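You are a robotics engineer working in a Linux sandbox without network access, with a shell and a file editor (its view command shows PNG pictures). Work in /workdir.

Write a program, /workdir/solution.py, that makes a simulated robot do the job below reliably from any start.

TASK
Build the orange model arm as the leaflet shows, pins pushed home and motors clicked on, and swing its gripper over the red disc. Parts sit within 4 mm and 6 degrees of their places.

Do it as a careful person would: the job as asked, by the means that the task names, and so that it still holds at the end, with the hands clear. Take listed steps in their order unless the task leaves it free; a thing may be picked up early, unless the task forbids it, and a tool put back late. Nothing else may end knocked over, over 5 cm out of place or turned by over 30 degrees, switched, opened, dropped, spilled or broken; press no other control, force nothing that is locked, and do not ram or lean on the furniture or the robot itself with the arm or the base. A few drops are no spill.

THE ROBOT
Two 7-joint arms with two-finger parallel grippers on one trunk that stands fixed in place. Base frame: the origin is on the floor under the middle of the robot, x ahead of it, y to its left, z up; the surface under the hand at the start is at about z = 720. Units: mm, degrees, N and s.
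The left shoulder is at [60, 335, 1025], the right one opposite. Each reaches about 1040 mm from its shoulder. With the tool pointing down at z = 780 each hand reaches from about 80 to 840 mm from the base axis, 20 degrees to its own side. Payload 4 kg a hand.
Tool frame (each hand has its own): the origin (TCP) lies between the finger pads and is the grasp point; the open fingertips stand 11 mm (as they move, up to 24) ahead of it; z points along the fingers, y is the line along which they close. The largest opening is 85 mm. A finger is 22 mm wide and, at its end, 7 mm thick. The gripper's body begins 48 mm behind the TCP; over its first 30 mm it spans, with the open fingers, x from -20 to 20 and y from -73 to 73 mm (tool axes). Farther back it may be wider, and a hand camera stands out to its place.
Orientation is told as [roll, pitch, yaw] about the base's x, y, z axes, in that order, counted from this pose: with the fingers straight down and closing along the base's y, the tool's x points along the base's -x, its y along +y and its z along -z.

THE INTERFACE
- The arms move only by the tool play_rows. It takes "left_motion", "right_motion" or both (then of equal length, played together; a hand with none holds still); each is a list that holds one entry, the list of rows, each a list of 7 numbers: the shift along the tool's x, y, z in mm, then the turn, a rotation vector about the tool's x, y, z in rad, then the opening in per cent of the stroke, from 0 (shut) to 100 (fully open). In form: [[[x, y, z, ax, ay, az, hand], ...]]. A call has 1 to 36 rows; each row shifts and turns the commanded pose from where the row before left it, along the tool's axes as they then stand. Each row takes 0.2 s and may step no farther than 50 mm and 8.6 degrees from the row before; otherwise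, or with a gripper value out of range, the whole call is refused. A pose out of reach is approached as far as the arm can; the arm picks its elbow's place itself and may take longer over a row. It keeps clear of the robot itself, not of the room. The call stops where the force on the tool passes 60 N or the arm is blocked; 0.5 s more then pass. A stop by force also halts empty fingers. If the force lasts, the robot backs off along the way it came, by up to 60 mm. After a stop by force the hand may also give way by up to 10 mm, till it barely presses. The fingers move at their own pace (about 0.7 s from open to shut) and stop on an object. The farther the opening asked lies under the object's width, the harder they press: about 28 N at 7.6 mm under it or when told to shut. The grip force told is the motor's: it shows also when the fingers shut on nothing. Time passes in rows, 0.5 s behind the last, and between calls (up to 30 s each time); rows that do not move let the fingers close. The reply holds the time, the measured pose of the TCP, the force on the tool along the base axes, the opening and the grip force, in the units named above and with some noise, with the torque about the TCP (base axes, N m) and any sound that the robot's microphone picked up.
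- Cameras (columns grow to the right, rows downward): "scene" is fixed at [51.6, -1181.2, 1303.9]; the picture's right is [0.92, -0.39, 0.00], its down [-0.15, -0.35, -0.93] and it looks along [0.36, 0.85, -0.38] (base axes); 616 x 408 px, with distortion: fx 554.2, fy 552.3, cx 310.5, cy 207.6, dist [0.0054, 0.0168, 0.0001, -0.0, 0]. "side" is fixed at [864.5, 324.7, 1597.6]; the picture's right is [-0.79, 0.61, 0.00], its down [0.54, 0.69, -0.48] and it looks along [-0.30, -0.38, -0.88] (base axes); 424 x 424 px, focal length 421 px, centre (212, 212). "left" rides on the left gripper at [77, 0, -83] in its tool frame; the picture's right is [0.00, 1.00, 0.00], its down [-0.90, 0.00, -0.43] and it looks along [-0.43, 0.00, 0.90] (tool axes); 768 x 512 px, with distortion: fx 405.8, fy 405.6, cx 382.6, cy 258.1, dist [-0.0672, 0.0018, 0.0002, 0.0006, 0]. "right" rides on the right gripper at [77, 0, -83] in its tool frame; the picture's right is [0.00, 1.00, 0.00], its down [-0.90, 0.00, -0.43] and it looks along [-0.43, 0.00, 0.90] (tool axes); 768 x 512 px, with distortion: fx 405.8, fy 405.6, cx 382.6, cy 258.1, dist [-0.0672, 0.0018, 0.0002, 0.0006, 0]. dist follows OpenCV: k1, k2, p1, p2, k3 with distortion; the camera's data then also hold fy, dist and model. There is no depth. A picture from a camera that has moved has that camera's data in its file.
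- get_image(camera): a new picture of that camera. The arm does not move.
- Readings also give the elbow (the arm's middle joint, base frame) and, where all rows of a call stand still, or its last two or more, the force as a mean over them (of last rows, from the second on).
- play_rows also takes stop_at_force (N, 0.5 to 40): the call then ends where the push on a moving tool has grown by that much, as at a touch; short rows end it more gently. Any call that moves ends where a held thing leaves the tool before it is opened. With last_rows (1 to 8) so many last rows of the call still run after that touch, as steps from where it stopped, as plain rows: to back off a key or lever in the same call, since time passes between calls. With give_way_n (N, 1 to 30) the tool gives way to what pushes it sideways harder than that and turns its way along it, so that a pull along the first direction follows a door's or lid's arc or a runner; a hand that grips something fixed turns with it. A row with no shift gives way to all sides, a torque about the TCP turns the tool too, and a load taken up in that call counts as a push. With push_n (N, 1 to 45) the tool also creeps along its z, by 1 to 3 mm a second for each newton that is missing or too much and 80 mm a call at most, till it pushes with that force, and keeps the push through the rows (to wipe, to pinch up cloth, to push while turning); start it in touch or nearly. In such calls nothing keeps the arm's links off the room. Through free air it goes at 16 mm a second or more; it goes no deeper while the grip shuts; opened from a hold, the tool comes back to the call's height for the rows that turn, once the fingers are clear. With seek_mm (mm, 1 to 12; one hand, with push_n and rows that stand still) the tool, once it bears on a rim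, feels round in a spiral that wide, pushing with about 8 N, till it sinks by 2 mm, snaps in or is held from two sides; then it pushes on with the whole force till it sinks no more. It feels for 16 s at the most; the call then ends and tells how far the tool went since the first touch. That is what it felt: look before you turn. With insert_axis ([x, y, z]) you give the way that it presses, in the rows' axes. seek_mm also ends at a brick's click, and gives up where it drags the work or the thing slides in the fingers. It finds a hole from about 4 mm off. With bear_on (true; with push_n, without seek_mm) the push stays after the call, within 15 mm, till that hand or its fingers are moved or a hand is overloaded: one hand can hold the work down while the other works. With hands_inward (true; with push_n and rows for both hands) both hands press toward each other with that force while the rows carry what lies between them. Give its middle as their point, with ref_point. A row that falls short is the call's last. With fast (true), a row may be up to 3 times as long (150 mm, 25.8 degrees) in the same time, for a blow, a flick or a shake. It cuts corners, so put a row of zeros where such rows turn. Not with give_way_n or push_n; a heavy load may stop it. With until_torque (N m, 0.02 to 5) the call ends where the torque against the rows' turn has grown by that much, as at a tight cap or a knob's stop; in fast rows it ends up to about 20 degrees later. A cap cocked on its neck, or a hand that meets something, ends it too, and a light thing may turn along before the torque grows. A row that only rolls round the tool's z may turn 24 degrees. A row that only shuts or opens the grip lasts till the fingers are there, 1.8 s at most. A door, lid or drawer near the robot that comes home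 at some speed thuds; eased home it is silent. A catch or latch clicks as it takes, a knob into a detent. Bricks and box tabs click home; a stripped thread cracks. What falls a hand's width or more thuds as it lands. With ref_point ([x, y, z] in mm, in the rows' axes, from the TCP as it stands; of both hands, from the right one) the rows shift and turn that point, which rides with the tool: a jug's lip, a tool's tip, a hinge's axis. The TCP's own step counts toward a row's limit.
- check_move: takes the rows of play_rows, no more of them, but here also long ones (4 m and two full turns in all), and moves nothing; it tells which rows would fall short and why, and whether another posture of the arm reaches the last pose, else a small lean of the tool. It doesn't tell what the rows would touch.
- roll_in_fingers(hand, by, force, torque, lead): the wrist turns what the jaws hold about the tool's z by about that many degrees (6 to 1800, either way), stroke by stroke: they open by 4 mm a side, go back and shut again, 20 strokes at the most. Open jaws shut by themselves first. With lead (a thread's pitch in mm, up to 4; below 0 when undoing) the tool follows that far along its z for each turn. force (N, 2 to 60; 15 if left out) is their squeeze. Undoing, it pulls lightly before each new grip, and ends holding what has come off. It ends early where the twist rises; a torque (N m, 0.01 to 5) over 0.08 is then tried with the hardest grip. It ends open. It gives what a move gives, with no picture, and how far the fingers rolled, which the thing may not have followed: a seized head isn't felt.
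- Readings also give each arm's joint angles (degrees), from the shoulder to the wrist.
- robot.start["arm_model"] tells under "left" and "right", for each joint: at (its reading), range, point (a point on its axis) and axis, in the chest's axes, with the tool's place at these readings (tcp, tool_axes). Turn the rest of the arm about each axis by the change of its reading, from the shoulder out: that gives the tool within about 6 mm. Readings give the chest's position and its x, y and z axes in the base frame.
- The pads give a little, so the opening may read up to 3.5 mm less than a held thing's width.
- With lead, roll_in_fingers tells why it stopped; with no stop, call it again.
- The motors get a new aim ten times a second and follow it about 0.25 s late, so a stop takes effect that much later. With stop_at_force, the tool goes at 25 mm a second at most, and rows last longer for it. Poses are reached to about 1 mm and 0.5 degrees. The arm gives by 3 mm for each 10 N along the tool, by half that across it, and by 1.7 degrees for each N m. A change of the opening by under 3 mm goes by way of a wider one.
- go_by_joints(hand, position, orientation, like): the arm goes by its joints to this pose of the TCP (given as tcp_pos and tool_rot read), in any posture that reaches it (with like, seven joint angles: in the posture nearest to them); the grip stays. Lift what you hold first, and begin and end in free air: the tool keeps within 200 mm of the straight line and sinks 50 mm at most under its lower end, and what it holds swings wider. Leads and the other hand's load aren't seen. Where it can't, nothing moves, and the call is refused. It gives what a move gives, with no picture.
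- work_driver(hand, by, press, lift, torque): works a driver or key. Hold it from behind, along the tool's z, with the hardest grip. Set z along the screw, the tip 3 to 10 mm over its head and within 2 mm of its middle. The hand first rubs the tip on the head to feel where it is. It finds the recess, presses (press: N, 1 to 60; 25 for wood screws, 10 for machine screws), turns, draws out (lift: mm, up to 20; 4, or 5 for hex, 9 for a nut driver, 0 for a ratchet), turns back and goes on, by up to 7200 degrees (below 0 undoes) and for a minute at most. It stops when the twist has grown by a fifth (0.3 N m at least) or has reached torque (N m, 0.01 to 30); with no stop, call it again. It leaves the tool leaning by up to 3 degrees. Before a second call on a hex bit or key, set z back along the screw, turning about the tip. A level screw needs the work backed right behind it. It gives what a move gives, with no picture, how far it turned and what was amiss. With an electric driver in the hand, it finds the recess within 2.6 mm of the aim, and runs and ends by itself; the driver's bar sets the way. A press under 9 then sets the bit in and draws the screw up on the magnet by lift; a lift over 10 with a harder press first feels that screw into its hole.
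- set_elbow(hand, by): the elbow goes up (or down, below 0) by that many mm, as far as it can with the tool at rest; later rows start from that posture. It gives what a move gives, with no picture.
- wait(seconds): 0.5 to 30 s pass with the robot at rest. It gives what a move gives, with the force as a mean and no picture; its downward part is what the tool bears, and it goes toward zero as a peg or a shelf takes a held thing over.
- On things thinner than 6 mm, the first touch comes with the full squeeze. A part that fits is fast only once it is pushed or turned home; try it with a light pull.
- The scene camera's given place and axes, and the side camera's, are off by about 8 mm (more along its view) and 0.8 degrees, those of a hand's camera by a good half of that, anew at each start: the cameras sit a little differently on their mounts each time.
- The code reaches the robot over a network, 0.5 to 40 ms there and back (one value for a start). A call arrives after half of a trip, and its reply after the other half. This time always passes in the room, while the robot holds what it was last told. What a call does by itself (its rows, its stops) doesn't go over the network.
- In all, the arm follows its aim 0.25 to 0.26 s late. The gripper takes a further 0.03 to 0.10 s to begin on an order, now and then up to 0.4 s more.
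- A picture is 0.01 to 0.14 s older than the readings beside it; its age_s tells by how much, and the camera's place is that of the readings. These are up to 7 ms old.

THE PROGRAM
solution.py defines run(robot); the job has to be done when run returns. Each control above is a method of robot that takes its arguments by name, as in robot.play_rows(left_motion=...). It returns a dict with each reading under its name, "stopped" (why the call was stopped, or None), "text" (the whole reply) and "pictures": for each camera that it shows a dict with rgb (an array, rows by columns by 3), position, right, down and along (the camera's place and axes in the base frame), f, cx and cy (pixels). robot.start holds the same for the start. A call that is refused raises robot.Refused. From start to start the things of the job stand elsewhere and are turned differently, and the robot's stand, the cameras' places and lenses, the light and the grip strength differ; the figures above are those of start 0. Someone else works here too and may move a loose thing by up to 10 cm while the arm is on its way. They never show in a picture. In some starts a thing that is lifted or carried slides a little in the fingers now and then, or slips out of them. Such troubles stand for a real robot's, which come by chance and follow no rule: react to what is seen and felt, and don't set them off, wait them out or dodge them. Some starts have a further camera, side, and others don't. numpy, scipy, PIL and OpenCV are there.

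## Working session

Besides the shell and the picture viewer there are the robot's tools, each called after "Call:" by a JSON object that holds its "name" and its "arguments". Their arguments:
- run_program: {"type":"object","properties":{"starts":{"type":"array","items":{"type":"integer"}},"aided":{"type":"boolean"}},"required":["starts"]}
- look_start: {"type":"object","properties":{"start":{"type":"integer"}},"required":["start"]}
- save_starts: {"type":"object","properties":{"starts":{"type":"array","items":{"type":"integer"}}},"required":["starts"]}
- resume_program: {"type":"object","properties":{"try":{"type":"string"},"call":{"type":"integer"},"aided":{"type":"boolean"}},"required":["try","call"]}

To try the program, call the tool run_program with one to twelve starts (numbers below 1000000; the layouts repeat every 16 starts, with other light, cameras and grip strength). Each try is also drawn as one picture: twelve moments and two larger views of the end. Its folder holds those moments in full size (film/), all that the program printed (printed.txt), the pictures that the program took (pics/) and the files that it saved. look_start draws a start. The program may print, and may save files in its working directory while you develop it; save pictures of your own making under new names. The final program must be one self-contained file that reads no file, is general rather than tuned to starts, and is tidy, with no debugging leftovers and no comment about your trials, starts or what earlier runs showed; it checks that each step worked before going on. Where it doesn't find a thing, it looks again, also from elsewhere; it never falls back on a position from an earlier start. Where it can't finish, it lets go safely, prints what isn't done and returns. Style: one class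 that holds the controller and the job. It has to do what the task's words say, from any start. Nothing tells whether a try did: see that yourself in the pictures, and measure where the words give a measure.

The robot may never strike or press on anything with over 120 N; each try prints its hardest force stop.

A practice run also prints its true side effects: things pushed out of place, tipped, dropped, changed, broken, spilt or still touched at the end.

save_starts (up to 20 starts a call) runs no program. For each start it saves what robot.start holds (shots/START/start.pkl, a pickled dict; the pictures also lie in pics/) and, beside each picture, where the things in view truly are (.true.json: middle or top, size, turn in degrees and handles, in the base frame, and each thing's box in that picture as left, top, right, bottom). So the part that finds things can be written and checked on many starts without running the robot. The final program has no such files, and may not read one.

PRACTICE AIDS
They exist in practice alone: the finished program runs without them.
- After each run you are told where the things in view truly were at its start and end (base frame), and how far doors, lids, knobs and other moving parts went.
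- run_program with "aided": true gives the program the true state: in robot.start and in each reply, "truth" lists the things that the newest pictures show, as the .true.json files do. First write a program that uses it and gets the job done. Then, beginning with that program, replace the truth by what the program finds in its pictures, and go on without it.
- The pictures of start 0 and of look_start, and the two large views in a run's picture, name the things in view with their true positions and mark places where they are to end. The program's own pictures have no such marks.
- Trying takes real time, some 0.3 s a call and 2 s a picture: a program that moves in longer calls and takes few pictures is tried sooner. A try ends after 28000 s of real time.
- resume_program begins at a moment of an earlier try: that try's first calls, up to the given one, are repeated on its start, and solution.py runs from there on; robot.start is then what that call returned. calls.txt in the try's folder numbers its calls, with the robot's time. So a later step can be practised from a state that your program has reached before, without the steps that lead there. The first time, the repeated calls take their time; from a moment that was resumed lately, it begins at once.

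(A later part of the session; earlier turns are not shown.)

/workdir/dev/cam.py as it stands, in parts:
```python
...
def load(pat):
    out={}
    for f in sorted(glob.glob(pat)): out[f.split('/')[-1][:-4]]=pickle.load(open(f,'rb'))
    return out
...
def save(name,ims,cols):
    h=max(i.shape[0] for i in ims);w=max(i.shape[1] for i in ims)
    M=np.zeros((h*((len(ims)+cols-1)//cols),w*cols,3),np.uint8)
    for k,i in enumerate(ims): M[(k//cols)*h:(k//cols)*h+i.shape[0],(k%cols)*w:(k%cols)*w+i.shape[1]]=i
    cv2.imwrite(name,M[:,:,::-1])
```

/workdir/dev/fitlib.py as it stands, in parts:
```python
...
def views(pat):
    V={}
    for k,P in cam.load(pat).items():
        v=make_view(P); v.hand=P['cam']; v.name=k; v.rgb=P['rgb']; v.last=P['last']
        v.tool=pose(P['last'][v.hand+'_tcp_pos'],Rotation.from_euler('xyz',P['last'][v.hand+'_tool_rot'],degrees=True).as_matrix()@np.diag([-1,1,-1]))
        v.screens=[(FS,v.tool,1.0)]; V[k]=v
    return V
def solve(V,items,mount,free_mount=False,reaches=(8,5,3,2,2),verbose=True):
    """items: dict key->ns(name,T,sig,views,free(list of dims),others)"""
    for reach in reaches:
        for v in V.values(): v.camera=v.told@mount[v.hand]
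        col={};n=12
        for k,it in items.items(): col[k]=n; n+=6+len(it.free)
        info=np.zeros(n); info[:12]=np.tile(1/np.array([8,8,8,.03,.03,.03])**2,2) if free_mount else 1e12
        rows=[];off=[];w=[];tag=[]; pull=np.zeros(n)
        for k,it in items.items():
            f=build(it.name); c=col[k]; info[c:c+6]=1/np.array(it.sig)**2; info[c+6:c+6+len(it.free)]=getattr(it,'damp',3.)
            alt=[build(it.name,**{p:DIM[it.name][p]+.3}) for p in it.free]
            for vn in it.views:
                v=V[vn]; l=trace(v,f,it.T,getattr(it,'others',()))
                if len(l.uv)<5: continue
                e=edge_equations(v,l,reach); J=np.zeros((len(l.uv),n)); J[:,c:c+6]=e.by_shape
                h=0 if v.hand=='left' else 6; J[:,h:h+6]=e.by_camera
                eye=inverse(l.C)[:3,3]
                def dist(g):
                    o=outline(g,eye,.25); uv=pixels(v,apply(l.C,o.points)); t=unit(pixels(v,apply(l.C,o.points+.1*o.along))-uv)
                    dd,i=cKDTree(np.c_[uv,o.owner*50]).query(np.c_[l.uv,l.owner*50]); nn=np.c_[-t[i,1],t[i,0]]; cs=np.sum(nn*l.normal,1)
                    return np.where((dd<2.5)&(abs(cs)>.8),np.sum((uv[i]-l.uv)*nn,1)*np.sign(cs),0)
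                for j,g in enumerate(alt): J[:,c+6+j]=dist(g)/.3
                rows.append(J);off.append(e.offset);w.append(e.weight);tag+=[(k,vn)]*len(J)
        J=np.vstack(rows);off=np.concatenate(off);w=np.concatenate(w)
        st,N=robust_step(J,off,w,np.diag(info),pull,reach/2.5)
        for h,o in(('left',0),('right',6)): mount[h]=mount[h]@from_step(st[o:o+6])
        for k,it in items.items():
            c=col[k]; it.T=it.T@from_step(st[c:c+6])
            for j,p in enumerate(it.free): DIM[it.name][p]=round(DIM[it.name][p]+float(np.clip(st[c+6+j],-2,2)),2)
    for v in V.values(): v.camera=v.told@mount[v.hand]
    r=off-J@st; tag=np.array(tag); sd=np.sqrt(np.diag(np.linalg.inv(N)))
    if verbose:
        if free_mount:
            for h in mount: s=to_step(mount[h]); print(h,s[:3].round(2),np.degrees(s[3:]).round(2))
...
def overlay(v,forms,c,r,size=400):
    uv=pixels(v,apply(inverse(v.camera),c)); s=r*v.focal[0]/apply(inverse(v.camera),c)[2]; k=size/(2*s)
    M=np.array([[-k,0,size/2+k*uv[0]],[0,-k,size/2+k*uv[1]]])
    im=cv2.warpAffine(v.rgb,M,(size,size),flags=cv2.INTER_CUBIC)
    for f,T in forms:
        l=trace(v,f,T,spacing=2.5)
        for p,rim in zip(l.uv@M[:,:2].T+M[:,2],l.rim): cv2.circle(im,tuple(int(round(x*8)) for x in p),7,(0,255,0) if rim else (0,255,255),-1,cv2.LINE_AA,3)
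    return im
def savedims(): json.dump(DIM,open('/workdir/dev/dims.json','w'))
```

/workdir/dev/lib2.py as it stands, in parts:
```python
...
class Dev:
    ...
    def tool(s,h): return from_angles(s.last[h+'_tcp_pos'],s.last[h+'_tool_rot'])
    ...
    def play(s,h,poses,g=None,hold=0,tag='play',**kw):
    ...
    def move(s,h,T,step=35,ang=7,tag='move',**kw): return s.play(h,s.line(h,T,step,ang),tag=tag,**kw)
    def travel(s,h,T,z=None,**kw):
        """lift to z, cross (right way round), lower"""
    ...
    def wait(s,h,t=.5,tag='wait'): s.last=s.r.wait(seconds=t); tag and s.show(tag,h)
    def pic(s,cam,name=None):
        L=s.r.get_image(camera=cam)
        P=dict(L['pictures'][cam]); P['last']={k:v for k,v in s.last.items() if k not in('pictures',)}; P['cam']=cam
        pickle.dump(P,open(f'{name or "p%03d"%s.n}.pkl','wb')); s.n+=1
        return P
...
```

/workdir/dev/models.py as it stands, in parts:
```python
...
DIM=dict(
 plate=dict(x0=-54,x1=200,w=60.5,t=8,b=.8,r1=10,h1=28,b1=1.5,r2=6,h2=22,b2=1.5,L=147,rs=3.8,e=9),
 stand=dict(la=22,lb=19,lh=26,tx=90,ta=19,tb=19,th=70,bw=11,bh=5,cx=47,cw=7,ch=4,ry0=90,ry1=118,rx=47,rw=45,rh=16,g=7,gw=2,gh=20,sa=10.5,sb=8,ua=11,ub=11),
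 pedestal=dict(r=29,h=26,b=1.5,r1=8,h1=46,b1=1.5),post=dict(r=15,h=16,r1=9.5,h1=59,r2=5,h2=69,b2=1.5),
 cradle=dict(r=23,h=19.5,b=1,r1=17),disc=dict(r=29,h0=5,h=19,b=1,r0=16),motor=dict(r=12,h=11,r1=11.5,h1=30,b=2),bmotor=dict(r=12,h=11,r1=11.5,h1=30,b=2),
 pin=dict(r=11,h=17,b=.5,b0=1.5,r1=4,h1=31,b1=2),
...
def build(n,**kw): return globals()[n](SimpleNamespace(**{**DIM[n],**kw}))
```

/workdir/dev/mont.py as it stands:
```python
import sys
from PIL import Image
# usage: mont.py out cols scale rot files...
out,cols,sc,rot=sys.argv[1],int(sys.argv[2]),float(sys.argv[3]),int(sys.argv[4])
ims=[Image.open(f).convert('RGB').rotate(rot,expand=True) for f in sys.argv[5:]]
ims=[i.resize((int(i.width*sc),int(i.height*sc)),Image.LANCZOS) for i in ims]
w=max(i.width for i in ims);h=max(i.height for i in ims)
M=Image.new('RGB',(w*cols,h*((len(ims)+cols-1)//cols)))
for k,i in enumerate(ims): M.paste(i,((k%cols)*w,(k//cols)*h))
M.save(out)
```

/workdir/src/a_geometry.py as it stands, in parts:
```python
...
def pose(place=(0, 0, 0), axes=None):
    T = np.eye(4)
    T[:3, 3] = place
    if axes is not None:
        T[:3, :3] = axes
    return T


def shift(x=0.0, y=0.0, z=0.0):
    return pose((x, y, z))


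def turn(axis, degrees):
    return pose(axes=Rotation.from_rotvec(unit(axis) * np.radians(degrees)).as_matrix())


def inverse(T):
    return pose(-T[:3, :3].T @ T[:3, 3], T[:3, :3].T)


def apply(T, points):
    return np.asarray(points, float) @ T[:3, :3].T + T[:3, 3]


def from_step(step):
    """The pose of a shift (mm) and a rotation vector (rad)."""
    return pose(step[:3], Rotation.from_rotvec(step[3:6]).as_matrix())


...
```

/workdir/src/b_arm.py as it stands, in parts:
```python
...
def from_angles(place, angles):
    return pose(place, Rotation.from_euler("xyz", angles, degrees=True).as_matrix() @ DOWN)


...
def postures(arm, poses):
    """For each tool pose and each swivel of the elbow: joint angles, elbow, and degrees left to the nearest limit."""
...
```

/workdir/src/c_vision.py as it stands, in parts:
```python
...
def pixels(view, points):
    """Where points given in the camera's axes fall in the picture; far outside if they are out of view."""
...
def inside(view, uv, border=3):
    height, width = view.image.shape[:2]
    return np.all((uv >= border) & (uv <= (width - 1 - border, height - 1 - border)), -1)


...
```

View /workdir/v/a.png

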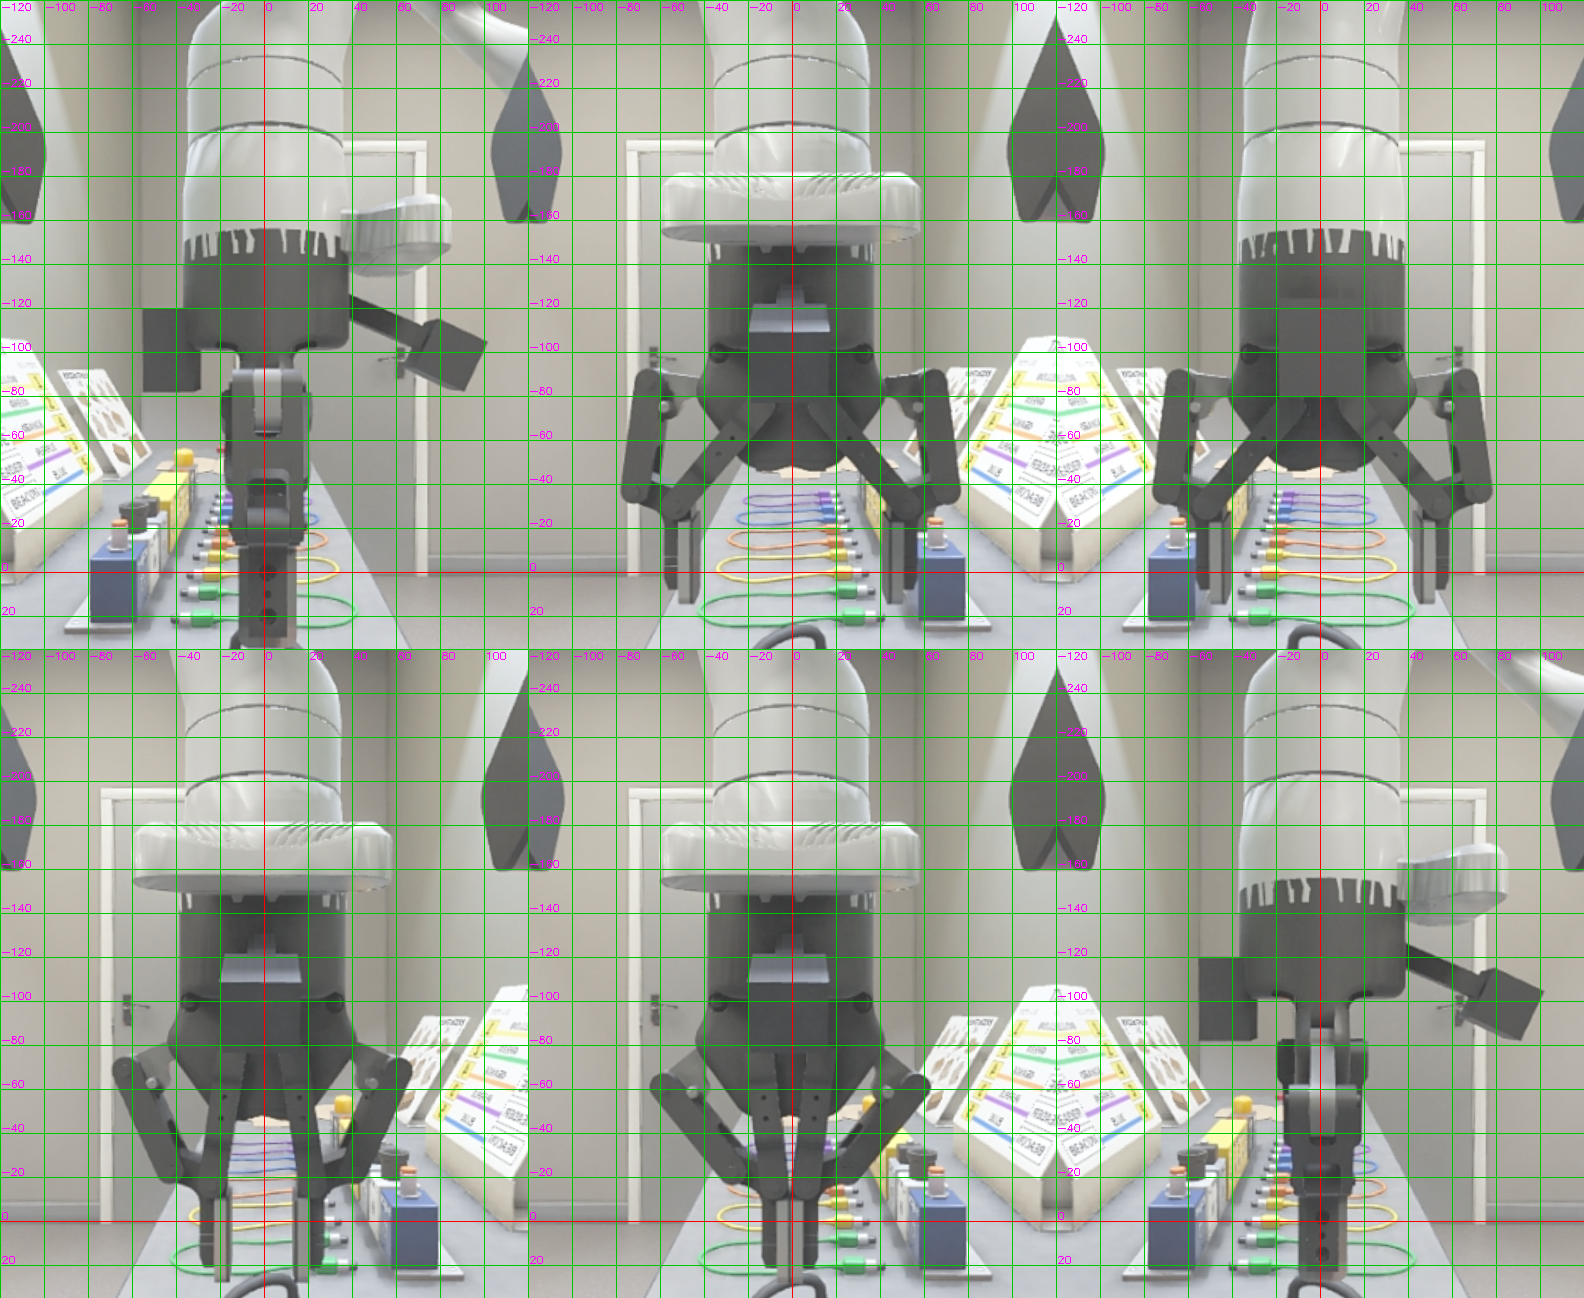

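```bash
cd /workdir
cat >> dev/lib2.py <<'E'
    def fine(s,h,T,n=4,tol=.35):
        for k in range(n):
            e=T[:3,3]-s.tool(h)[:3,3]
            if np.linalg.norm(e)<tol: break
            s.play(h,[shift(*e*.8)@s.aim[h]],hold=1,tag='')
        print('     fine',k,(s.tool(h)[:3,3]-T[:3,3]).round(1))
    def pick(s,h,T,w,z=900):
        s.g[h]=min(100,(w+22)/.85)
        s.travel(h,T@shift(z=-50),z=z)
        s.move(h,T,step=12,tag=''); s.fine(h,T); s.play(h,[],g=0,hold=1,tag='shut'); G=s.tool(h)
        s.move(h,shift(z=40)@s.aim[h],step=12,hold=2,tag='lift'); return G
    def put(s,h,T,depth,w,way=-Z,force=12,z=900,name=None,push=20):
        A=shift(*(-way*(depth+8)))@T
        s.travel(h,A,z=z); B=shift(*(-way*(depth+2)))@T; s.move(h,B,step=2,tag=''); s.fine(h,B)
        if name: s.pic(h,name)
        s.move(h,shift(*(way*(depth+8)))@s.aim[h],step=2,stop_at_force=force,tag='in'); print('     short by',((T[:3,3]-s.tool(h)[:3,3])).round(1))
        if push: s.move(h,shift(*(way*10))@s.aim[h],step=1,stop_at_force=push,tag='push'); print('     short by',((T[:3,3]-s.tool(h)[:3,3])).round(1))
    def release(s,h,w,back=60):
        s.aim[h]=s.aim[h]; s.play(h,[],g=min(100,(w+16)/.85),hold=1,tag='open'); s.move(h,s.aim[h]@shift(z=-back),step=20,tag='')
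def tip(w): return min(24,11+np.sqrt(57.15**2-(w/2-4.9)**2)-43)
Z0=719.5; PL=shift(575.1,10.1,Z0)@turn(Z,-90)
def down(x,y,z,yaw,pitch=0): return from_angles((x,y,z),(0,pitch,yaw))
E
cat src/a_geometry.py src/b_arm.py dev/lib2.py > solution.py; cat >> solution.py <<'E'
def run(robot):
    d=Dev(robot); L,R='left','right'
    park={L:down(420,330,980,70),R:down(420,-380,980,-70)}
    d.travel(R,park[R])
    G=d.pick(L,down(381.3,-.5,Z0+24,90),58); dz=G[2,3]-Z0
    d.put(L,down(575.1,10.1,Z0+10+dz,90),20,58,name='ped'); d.release(L,58); d.travel(L,park[L],z=900)
    G=d.pick(R,down(401.7,-76.9,Z0+55,-90),18); dz=G[2,3]-Z0
    d.put(R,down(575.1,-134.9,Z0+10+dz,-90),14,18,name='post'); d.release(R,18); d.travel(R,park[R],z=900)
    T0=shift(442.05,189.97,Z0)@turn(Z,-50.5)
    G=d.pick(L,T0@down(4,0,56,180),32); H=inverse(T0)@G
    d.put(L,PL@shift(z=34)@H,22,32,name='turret'); d.release(L,32); d.travel(L,park[L],z=900)
    G=d.pick(R,down(428.6,-250.3,Z0+25,-90),46); dz=G[2,3]-Z0
    d.put(R,down(575.1,-134.9,Z0+70+dz,-90),9,46,name='cradle'); d.release(R,46); d.travel(R,park[R],z=900)
    G=d.pick(L,down(449.7,17,Z0+34,90),24); dz=G[2,3]-Z0
    d.put(L,down(575.1,43,Z0+58+dz,90),7,24,name='motor'); d.release(L,24); d.travel(L,park[L],z=900)
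    G=d.pick(R,down(585.9,-274.2,Z0+27,-90),58); dz=G[2,3]-Z0
    d.put(R,down(575.1,-134.9,Z0+83+dz,-90),7,58,name='disc'); d.release(R,58); d.travel(R,park[R],z=900)
    d.travel(L,down(480,0,880,0,-25)); d.wait(L,1); d.pic(L,'all')
E
cat > dev/last.sh <<'E'
d=$(ls -d /workdir/runs/* | tail -1); echo $d; grep -v '^     q\|travel' $d/printed.txt | cut -c1-${1:-330}
E
```

```text
(no output)
```

Call:
{"name": "run_program", "arguments": {"starts": [0]}}

```text
start 0: the program ran to its end; ended at 196 s after 130 calls; force stops 0; side effects: none; picture: runs/007_start0/film.png
truly, at the start (base frame, mm): disc post middle [402.0, -77.0, 754.0], turned -27.0 degrees; disc cradle middle [429.0, -250.0, 730.0], turned 20.0 degrees; model disc middle [586.0, -274.0, 729.0], turned -32.0 degrees; arm pedestal middle [382.0, 0.0, 743.0], turned -17.0 degrees; arm turret middle [437.0, 197.0, 748.0], turned -50.0 degrees; lower arm middle [829.0, 142.0, 734.0], turned 159.0 degrees; joint pin middle [666.0, 215.0, 740.0], turned -90.0 degrees; forearm middle [690.0, -289.0, 742.0], turned -104.0 degrees; joint pin middle [665.0, 145.0, 739.0], turned -90.0 degrees; model gripper middle [711.0, -93.0, 760.0], turned 111.0 degrees; cable conduit middle [476.0, -407.0, 743.0], turned -37.0 degrees; model motor middle [451.0, 17.0, 735.0], turned 142.0 degrees; model motor middle [507.0, -258.0, 735.0], turned -147.0 degrees; green plug middle [550.0, -518.0, 728.0], turned -90.0 degrees; green lead middle [443.0, -555.0, 723.0]; model arm leaflet middle [898.0, -174.0, 853.0], turned -90.0 degrees
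truly, at the end (base frame, mm): disc post middle [576.0, -134.0, 764.0], turned -28.0 degrees; disc cradle middle [576.0, -135.0, 800.0], turned 15.0 degrees; model disc middle [575.0, -135.0, 813.0], turned -32.0 degrees; arm pedestal middle [576.0, 10.0, 753.0], turned -16.0 degrees; arm turret middle [577.0, 19.0, 782.0], turned -90.0 degrees; lower arm middle [829.0, 142.0, 734.0], turned 159.0 degrees; joint pin middle [666.0, 215.0, 740.0], turned -90.0 degrees; forearm middle [690.0, -289.0, 742.0], turned -104.0 degrees; joint pin middle [665.0, 145.0, 739.0], turned -90.0 degrees; model gripper middle [711.0, -93.0, 760.0], turned 111.0 degrees; cable conduit middle [476.0, -407.0, 743.0], turned -37.0 degrees; model motor middle [577.0, 43.0, 793.0], turned 142.0 degrees; model motor middle [507.0, -258.0, 735.0], turned -147.0 degrees; green lead middle [443.0, -555.0, 723.0]; green plug middle [550.0, -518.0, 728.0], turned -90.0 degrees; green plug middle [550.0, -592.0, 728.0], turned -90.0 degrees
811.9] [0.0, -0.1, 89.9] e [0.5, -1.1, 6.5] F [-2.0, 1.8, 9.8] M [0.02, 0.12, -0.02] w 23.5 27.6 ['heard: snap']
     short by [-1.2  0.5 -0.1]
154 push l [576.5, 42.5, 811.8] [-0.1, 0.1, 89.9] e [0.7, -1.1, 16.4] F [-7.1, 4.6, 24.8] M [0.02, 0.29, -0.1] w 23.5 27.8 
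     short by [-1.4  0.5  0. ]
155 open l [576.8, 42.7, 811.0] [-0.1, 0.0, 89.9] e [1.0, -0.9, 15.6] F [0.1, 0.2, 0.4] M [0.01, 0.0, -0.02] w 40.5 0.1 
160 travel l [419.0, 328.4, 981.7] [-0.3, -0.1, 70.2] e [-1.0, -1.6, 1.7] F [-0.1, 0.5, 0.6] M [0.03, -0.02, 0.02] w 40.5 0.1 
     q [-26.3, 13.5, -32.1, 106.1, 8.0, 62.4, 101.1] swivel 7.0 err 3.0 room 15.0
163 travel r [585.3, -273.8, 796.1] [-0.4, 0.0, -90.0] e [-0.6, 0.4, -0.4] F [-0.8, 0.1, 0.4] M [-0.02, 0.0, -0.02] w 80.2 0.0 
     q [-11.0, 49.8, -30.0, 86.6, 29.0, 51.9, 61.6] swivel 22.0 err 1.0 room 46.0
     fine 3 [-0.7  0.3 -0.2]
170 shut r [585.2, -274.0, 746.5] [-0.3, -0.1, -90.0] e [-0.7, 0.8, 0.5] F [-0.0, -0.0, 0.2] M [-0.01, 0.0, 0.0] w 57.9 28.3 
171 lift r [586.7, -274.2, 786.2] [-0.3, -0.1, -90.0] e [0.8, 0.6, 0.2] F [-0.0, -0.0, -0.4] M [0.0, 0.02, 0.03] w 57.9 27.9 
175 travel r [572.9, -135.3, 846.2] [0.0, 0.0, -89.9] e [-2.2, -0.4, 1.7] F [0.2, -0.2, -0.6] M [-0.04, -0.02, 0.03] w 57.9 27.8 
     q [3.8, 47.5, -31.3, 80.0, 26.3, 59.8, 50.0] swivel 22.0 err 1.0 room 49.0
     fine 3 [ 0.1 -0.5  0. ]
182 in r [575.2, -135.0, 830.2] [0.0, 0.0, -90.0] e [-0.2, 0.3, 7.8] F [-0.4, 0.4, 0.4] M [-0.04, 0.02, -0.01] w 57.9 27.9 ["stopped in row 8 (right hand): the force on the tool changed by as much as was asked; the commanded pose now lies on the row's line, as far along as the tool got"]
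     short by [-0.1  0.1 -0.7]
185 push r [575.6, -134.7, 830.0] [0.3, 0.1, -90.0] e [0.4, 0.3, 9.8] F [-2.5, -1.2, 16.4] M [-0.07, 0.14, -0.02] w 57.9 27.9 
     short by [-0.5 -0.2 -0.5]
187 open r [575.3, -134.9, 830.2] [0.3, 0.1, -90.0] e [0.1, 0.1, 10.0] F [0.2, 0.0, 0.2] M [-0.03, 0.02, 0.01] w 74.5 0.1 
191 travel r [421.4, -379.1, 982.0] [0.3, 0.0, -70.3] e [1.4, 0.9, 2.0] F [0.6, -0.7, 0.9] M [-0.01, -0.01, -0.03] w 74.8 0.1 
     q [-43.3, 16.6, -44.7, 104.9, 12.9, 63.4, 103.8] swivel 15.0 err 4.0 room 18.0
194 travel l [479.8, -2.0, 882.1] [0.0, -25.2, 0.3] e [-0.2, -2.0, 2.1] F [-0.4, -0.4, 0.2] M [0.0, 0.0, -0.03] w 40.5 0.1 
     q [28.5, 35.2, -30.4, 103.0, 57.8, 44.7, 85.3] swivel 15.0 err 4.0 room 36.0
196 wait l [479.9, -1.4, 882.2] [-0.1, -25.2, 0.3] e [-0.1, -1.4, 2.2] F [0.3, 0.1, 0.2] M [0.0, -0.03, -0.01] w 40.5 0.1
```

```bash
cd /workdir; bash dev/last.sh | sed 's/stopped in row/SR/; s/(the readings are from after the stop); the commanded pose is now the measured one//' | head -38
```

```text
/workdir/runs/007_start0
     fine 1 [ 0.2 -0.2 -0.1]
12 shut l [381.7, -0.7, 743.6] [0.1, -0.2, 90.0] e [-0.2, -0.1, 0.0] F [0.1, -0.2, -0.1] M [0.01, 0.03, -0.02] w 56.9 27.6 
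14 lift l [382.1, -1.5, 784.6] [0.1, -0.2, 90.0] e [0.2, -0.9, 1.0] F [0.0, -0.2, -1.4] M [0.02, -0.01, 0.04] w 56.9 27.9 
     fine 3 [0.4 0.1 0.3]
26 in l [575.7, 10.0, 753.9] [0.0, 0.0, 90.0] e [1.0, -0.3, 6.7] F [1.4, 1.4, 7.5] M [0.01, 0.17, -0.04] w 56.9 27.6 
     short by [-0.6  0.1 -0.3]
29 push l [575.8, 9.3, 751.0] [-0.4, 0.3, 89.7] e [1.1, -1.0, 13.8] F [-3.4, 1.9, 18.5] M [0.04, 0.16, -0.16] w 56.9 27.7 
     short by [-0.7  0.8  2.6]
30 open l [575.4, 9.6, 750.7] [-0.4, 0.2, 89.7] e [0.7, -0.7, 13.5] F [0.2, -0.3, -0.1] M [0.0, 0.03, -0.03] w 73.9 0.0 
     fine 3 [ 0.2  0.2 -0.5]
45 shut r [401.9, -76.7, 774.1] [0.0, 0.2, -89.9] e [0.4, -0.2, 0.2] F [-0.1, 0.0, 0.2] M [0.0, -0.01, -0.02] w 17.7 27.1 
47 lift r [400.9, -77.0, 814.1] [0.0, 0.2, -89.9] e [-0.6, -0.5, 0.2] F [-0.1, 0.4, -0.4] M [0.01, -0.01, -0.03] w 17.7 28.2 
     fine 3 [ 0.2 -0.3  0.2]
59 in r [575.9, -134.4, 784.0] [0.0, 0.2, -89.9] e [0.3, 0.4, 6.2] F [-3.3, -2.1, 10.8] M [-0.01, 0.15, 0.04] w 17.7 27.7 
     short by [-0.8 -0.5  0.1]
61 push r [576.2, -133.9, 779.7] [0.1, 0.3, -89.8] e [0.6, 0.9, 11.9] F [-4.9, -2.1, 19.2] M [-0.02, 0.16, 0.0] w 17.7 27.8 
     short by [-1.1 -1.   4.4]
63 open r [576.0, -133.9, 779.6] [0.1, 0.3, -89.8] e [0.4, 0.9, 11.8] F [-0.2, 0.1, 0.0] M [-0.01, -0.02, -0.01] w 33.8 0.0 
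     fine 3 [ 0.2 -0.3  0.6]
77 shut l [444.8, 186.7, 776.1] [0.0, 0.1, 129.6] e [-0.7, -0.1, 0.4] F [0.1, 0.1, 0.2] M [-0.02, 0.0, 0.02] w 32.0 27.6 
79 lift l [444.7, 186.6, 816.5] [0.0, 0.1, 129.6] e [-0.8, -0.2, 0.8] F [0.1, -0.2, -0.5] M [0.0, -0.03, 0.02] w 32.0 28.1 
     fine 3 [-0.9  0.4 -0.4]
91 in l [575.4, 6.5, 810.0] [0.0, 0.1, 90.1] e [0.8, -0.4, 7.2] F [1.3, 1.1, 9.1] M [0.09, 0.18, -0.02] w 32.0 27.6 
     short by [-0.3 -0.7  0.1]
94 push l [575.5, 6.4, 809.9] [-0.3, 0.2, 90.1] e [0.9, -0.5, 17.1] F [-5.1, 5.5, 24.5] M [0.15, 0.24, -0.03] w 32.0 27.8 
     short by [-0.4 -0.6  0.2]
95 open l [575.7, 6.4, 809.6] [-0.2, 0.1, 90.1] e [1.1, -0.5, 16.8] F [0.3, 0.1, 0.3] M [-0.01, -0.03, -0.04] w 48.7 0.1 
     fine 3 [0.4 0.  0.3]
110 shut r [428.7, -251.3, 744.6] [-0.2, 0.0, -90.1] e [0.2, -0.6, 0.3] F [0.0, 0.1, 0.2] M [0.02, -0.03, 0.02] w 45.5 27.8 
112 lift r [428.0, -251.2, 785.1] [-0.2, 0.0, -90.1] e [-0.5, -0.5, 0.8] F [0.1, -0.1, -0.4] M [-0.02, 0.02, 0.04] w 45.5 27.2 
     fine 3 [ 0.6 -1.2  0.7]
123 in r [575.9, -135.5, 814.7] [-0.1, 0.0, -90.0] e [0.1, 0.4, 6.3] F [-2.2, -1.4, 9.8] M [-0.03, 0.12, -0.01] w 45.5 27.7 
     short by [-0.8  0.6 -0.1]
125 push r [576.8, -135.2, 810.3] [0.1, 0.1, -90.0] e [1.0, 0.7, 11.9] F [-4.5, -1.3, 17.8] M [0.0, 0.11, 0.02] w 45.2 26.2 
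     short by [-1.7  0.3  4.3]
127 open r [576.7, -135.2, 810.4] [0.1, 0.1, -90.0] e [0.9, 0.7, 12.0] F [-0.2, 0.2, 0.3] M [0.01, 0.01, -0.02] w 62.0 0.1 
     fine 1 [0.1 0.  0.3]
```

```bash
cd /workdir; grep -A1 ' in l' runs/007_start0/printed.txt | tail -2; python3 dev/mont.py v/a.png 3 0.7 180 $(ls runs/007_start0/pics/*.png | tail -7 | grep -v 000_ | tail -6)
```

```text
151 in l [576.3, 42.5, 811.9] [0.0, -0.1, 89.9] e [0.5, -1.1, 6.5] F [-2.0, 1.8, 9.8] M [0.02, 0.12, -0.02] w 23.5 27.6 ['heard: snap']
     short by [-1.2  0.5 -0.1]
```

View /workdir/v/a.png

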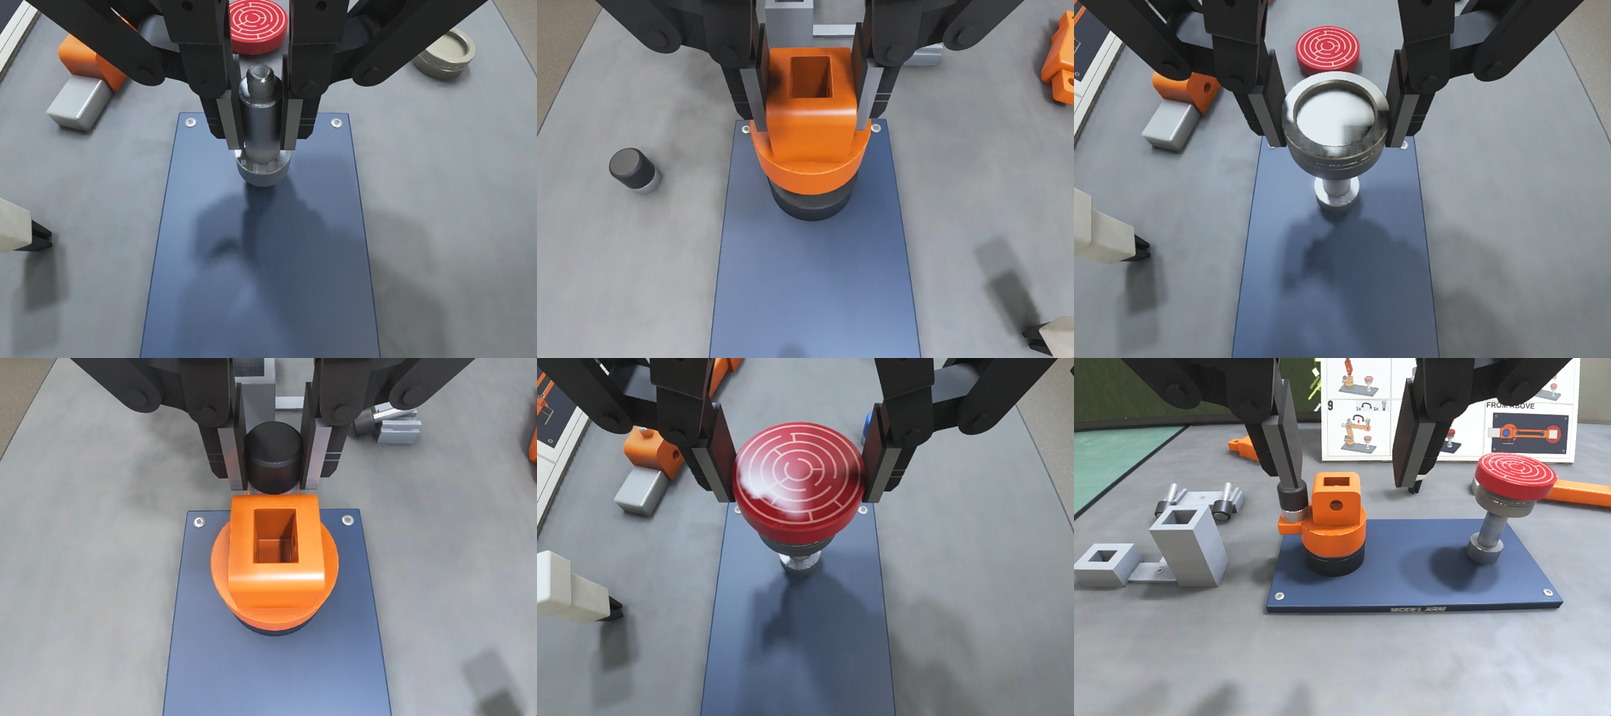

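```bash
cd /workdir
cd dev; python3 - <<'E'
s=open('fitlib.py').read()
s=s.replace("        info=np.zeros(n);","        vcol={vn:n+6*i for i,vn in enumerate(sorted({vn for it in items.values() for vn in it.views}))} if nuis else {}; n+=6*len(vcol)\n        info=np.zeros(n);")
s=s.replace("verbose=True):","verbose=True,nuis=False):")
s=s.replace("v.camera=v.told@mount[v.hand]","v.camera=v.told@mount[v.hand]@from_step(getattr(v,'nu',np.zeros(6)))")
s=s.replace("        for k,it in items.items():\n            f=build","        for vn,c in vcol.items(): info[c:c+6]=1/np.array([.15,.15,.15,.001,.001,.001])**2*3; pull[c:c+6]=-getattr(V[vn],'nu',np.zeros(6))\n        for k,it in items.items():\n            f=build")
s=s.replace("                eye=inverse(l.C)","                if nuis: J[:,vcol[vn]:vcol[vn]+6]=e.by_camera\n                eye=inverse(l.C)")
s=s.replace("        for h,o in(('left',0)","        for vn,c in vcol.items(): V[vn].nu=getattr(V[vn],'nu',np.zeros(6))+st[c:c+6]\n        for h,o in(('left',0)")
open('fitlib.py','w').write(s)
E
cat > t7.py <<'E'
from fitlib import *
import pickle,time
np.set_printoptions(suppress=True,linewidth=150)
V=views('/workdir/runs/005_start0/*.pkl')
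mount,Tp=pickle.load(open('cal.pkl','rb')); items=pickle.load(open('items.pkl','rb'))
for v in V.values(): v.camera=v.told@mount[v.hand]
DIM['forearm'].update(gr=3,g1=38,g2=116,gh=33,sa=11,sb=10,cx=-58,ea=17,eb=16,L=155.5,w=16,ebv=.01,pr=5,sr=5)
DIM['stand'].update(rh=12,gh=16,ry0=101,ry1=131,sa=11.5,sb=8)
DIM['lower'].update(tbv=1.,tb=6.5,ta=10); DIM['cradle'].update(b=.8); DIM['pedestal'].update(h=24,b=1.2)
DIM['plate'].update(x0=-55,x1=195,w=60,t=10,L=145,e=10,h1=30,h2=24,r1=10,r2=6,b=1,b1=2,b2=1.5)
items['plate']=SimpleNamespace(name='plate',T=Tp,sig=[10,10,3,1e-4,1e-4,.1],views=[k for k,v in V.items() if inside(v,pixels(v,apply(inverse(v.camera),[575,-60,728])),-100)],free=[],others=[(build(m),o.T) for m,o in items.items() if m in('pedestal','post','stand','motor','gripper')])
items['plate'].T=pose(Tp[:3,3],turn(Z,-90)[:3,:3])
free={k:it.free for k,it in items.items()}
for k,it in items.items():
    it.free=[]
    it.sig[1 if k=='lower' else 2]=2
solve(V,items,mount,True,(3,2,2),True,True)
print([k for k,v in V.items() if hasattr(v,'nu') and np.abs(v.nu[3:]).max()>.002])
for k,it in items.items():
    if k=='plate': it.free=list(DIM[k])
    else: it.free=[p for p in free[k] if p not in('ebv','tbv','gr')]; it.sig[1 if k=='lower' else 2]=.001
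    z=items['plate'].T[2,3]
    if k not in('pin','lower','plate'): it.T[2,3]=z
    it.views=sorted(it.views,key=lambda n:np.linalg.norm(V[n].camera[:3,3]-apply(it.T,build(k).middle)))[:8]
    solve(V,{k:it},mount,False,(5,4,3,2,2) if k in('stand','forearm') else (3,2,2,2))
savedims(); pickle.dump(items,open('items2.pkl','wb')); pickle.dump((mount,items['plate'].T),open('cal.pkl','wb'))
ims=[]
for n,k,c,r in (('stand','sock_left_0',[560,230,745],35),('stand','pins_left_6',[670,180,740],60),('forearm','foreA_right_1',[670,-372,745],40),('forearm','foreB_right_3',[700,-245,745],45)):
    ims.append(overlay(V[k],[(build(n),items[n].T)],np.array(c),r,400))
cam.save('/workdir/v/a.png',ims,4)
E
time python3 t7.py
```

```text
left [ 1.78 -4.35  3.95] [-0.2   0.24  0.57]
right [-3.26  1.86 -5.04] [-0.1   0.06 -0.25]
pedestal [381.35  -0.36 719.68] [-0.    0.    0.15] med 0.26 inl 0.72 {}
post [401.71 -76.81 719.8 ] [-0.   -0.   -5.53] med 0.24 inl 0.8 {}
cradle [ 428.56 -250.18  719.89] [ 0.    0.   -6.41] med 0.24 inl 0.87 {}
disc [ 585.9  -274.14  719.74] [ 0.   0.  -4.1] med 0.2 inl 0.92 {}
motor [449.88  17.04 719.67] [-0.   -0.   -1.39] med 0.17 inl 0.82 {}
bmotor [ 506.58 -258.06  719.74] [ 0.   -0.   -0.65] med 0.17 inl 0.82 {}
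turret [442.03 190.04 719.79] [  0.     0.   -50.49] med 0.19 inl 0.88 {}
forearm [ 703.63 -233.52  719.57] [   0.     -0.   -103.54] med 0.38 inl 0.78 {}
gripper [710.92 -93.41 719.67] [ -0.     0.   110.91] med 0.27 inl 0.83 {}
conduit [ 475.19 -407.14  719.93] [ -0.    -0.   -36.77] med 0.22 inl 0.85 {}
lower [828.03 142.21 733.77] [ 90.    -0.   159.54] med 0.32 inl 0.87 {}
stand [560.24 229.29 719.59] [ -0.     0.01 -89.94] med 0.36 inl 0.7 {}
pin [657.99 215.35 735.74] [ 0.28 65.28  0.65] med 0.29 inl 0.75 {}
plate [575.37  10.13 719.46] [ -0.01  -0.   -89.93] med 0.18 inl 0.84 {}
[]
pedestal [381.34  -0.36 719.46] [-0.    0.    0.29] med 0.21 inl 0.88 {'r': 28.85, 'h': 23.25, 'b': 0.1, 'r1': 7.91, 'h1': 46.55, 'b1': 3.19}
post [401.71 -76.81 719.46] [-0.   -0.   -5.83] med 0.23 inl 0.8 {'r': 14.93, 'h': 15.61, 'r1': 8.91, 'h1': 60.0, 'r2': 4.98, 'h2': 68.87, 'b2': 1.7}
cradle [ 428.55 -250.16  719.46] [ 0.    0.   -6.72] med 0.24 inl 0.86 {'r': 22.68, 'h': 19.71, 'b': 0.34, 'r1': 17.55}
disc [ 585.88 -274.14  719.46] [ 0.    0.   -4.49] med 0.17 inl 0.95 {'r': 29.06, 'h0': 6.7, 'h': 18.43, 'b': 0.25}
motor [449.89  17.06 719.46] [-0.   -0.   -1.26] med 0.18 inl 0.83 {'r': 11.94, 'h': 11.12, 'r1': 11.88, 'h1': 30.24, 'b': 2.47}
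bmotor [ 506.58 -258.06  719.46] [ 0.   -0.    0.03] med 0.19 inl 0.82 {'r': 11.81, 'h': 11.33, 'r1': 11.84, 'h1': 30.17, 'b': 1.84}
turret [441.97 190.09 719.46] [  0.     0.   -50.46] med 0.19 inl 0.85 {'r': 28.91, 'h': 23.87, 'x0': -14.71, 'x1': 22.89, 'h1': 55.61, 'b': 5.14, 'w': 15.86, 'tx': -45.9, 'tw': 14.01, 'tz0': 12.23, 'tz1': 23.64, 'tb': 1.7, 'sr': 4.71, 'sh': 29.95, 'sx': -32.46, 'cx': 4.09, 'sa': 10.44, 'sb': 7.51, 'pr': 4.93, 'pz': 43.05}
forearm [ 703.43 -233.82  719.46] [   0.     -0.01 -103.55] med 0.23 inl 0.88 {'a': 19.87, 'h': 35.85, 'b': 6.92, 'b0': 3.41, 'w': 15.77, 'cx': -58.18, 'cw': 14.35, 'cz0': 0.65, 'cz1': 16.63, 'cb': 2.45, 'L': 155.3, 'ea': 16.66, 'eb': 15.74, 'bw': 12.25, 'bz0': 6.06, 'bz1': 25.53, 'bb': 2.28, 'ez0': 0.45, 'ez1': 25.89, 'sr': 4.81, 'sh': 44.52, 'gh': 32.94, 'g1': 39.9, 'g2': 118.19, 'sa': 10.65, 'sb': 9.63, 'pr': 4.77, 'pz': 13.43}
gripper [710.91 -93.43 719.46] [ -0.     0.   110.85] med 0.27 inl 0.82 {'a': 13.98, 'b': 12.94, 'z2': 63.12, 'h': 80.21, 'bv': 1.57, 'sa': 10.07, 'sb': 8.99, 'z1': 22.44, 'sbv': 1.21, 'f0': 2.11, 'f1': 4.83, 'f2': 8.92, 'fw': 4.81}
conduit [ 475.23 -407.17  719.46] [ -0.   -0.  -36.8] med 0.26 inl 0.84 {'r': 8.75, 'h': 12.57, 'L': 38.98, 'z0': 20.24, 'e': 20.38, 't': 5.39}
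lower [828.04 142.24 733.77] [ 90.    -0.   159.41] med 0.21 inl 0.87 {'w': 13.67, 'b': 3.27, 'a': 16.21, 'o': 7.08, 'k': 23.71, 'h': 37.55, 'ta': 10.26, 'tb': 6.49, 'L1': 63.61, 'L2': 63.36, 'pr': 5.08, 'p1': 50.59, 'p2': 50.35}
stand [560.24 230.24 719.46] [ -0.     0.01 -89.94] med 0.26 inl 0.82 {'la': 21.98, 'lb': 18.01, 'lh': 23.78, 'tx': 94.97, 'ta': 17.94, 'tb': 17.04, 'th': 67.96, 'bw': 11.74, 'bh': 3.35, 'cx': 50.08, 'cw': 7.74, 'ch': 3.47, 'ry0': 102.15, 'ry1': 131.3, 'rx': 50.08, 'rw': 46.84, 'rh': 13.61, 'g': 6.75, 'gh': 18.56, 'sa': 11.0, 'sb': 7.99, 'ua': 11.17, 'ub': 10.18}
pin [657.95 215.34 735.81] [ 0.34 65.52  0.7 ] med 0.26 inl 0.74 {'r': 10.86, 'h': 16.67, 'b': 1.1, 'b0': 1.92, 'r1': 3.98, 'h1': 31.45, 'b1': 2.26}
plate [575.35  10.49 719.53] [ -0.01  -0.   -89.94] med 0.18 inl 0.85 {'x0': -54.95, 'x1': 195.72, 'w': 60.26, 't': 10.1, 'b': 1.86, 'r1': 9.9, 'h1': 29.77, 'b1': 2.85, 'r2': 5.94, 'h2': 23.58, 'b2': 2.24, 'L': 145.32, 'rs': 3.8, 'e': 10.29}
real	1m12.949s
user	1m12.762s
sys	0m8.421s
```

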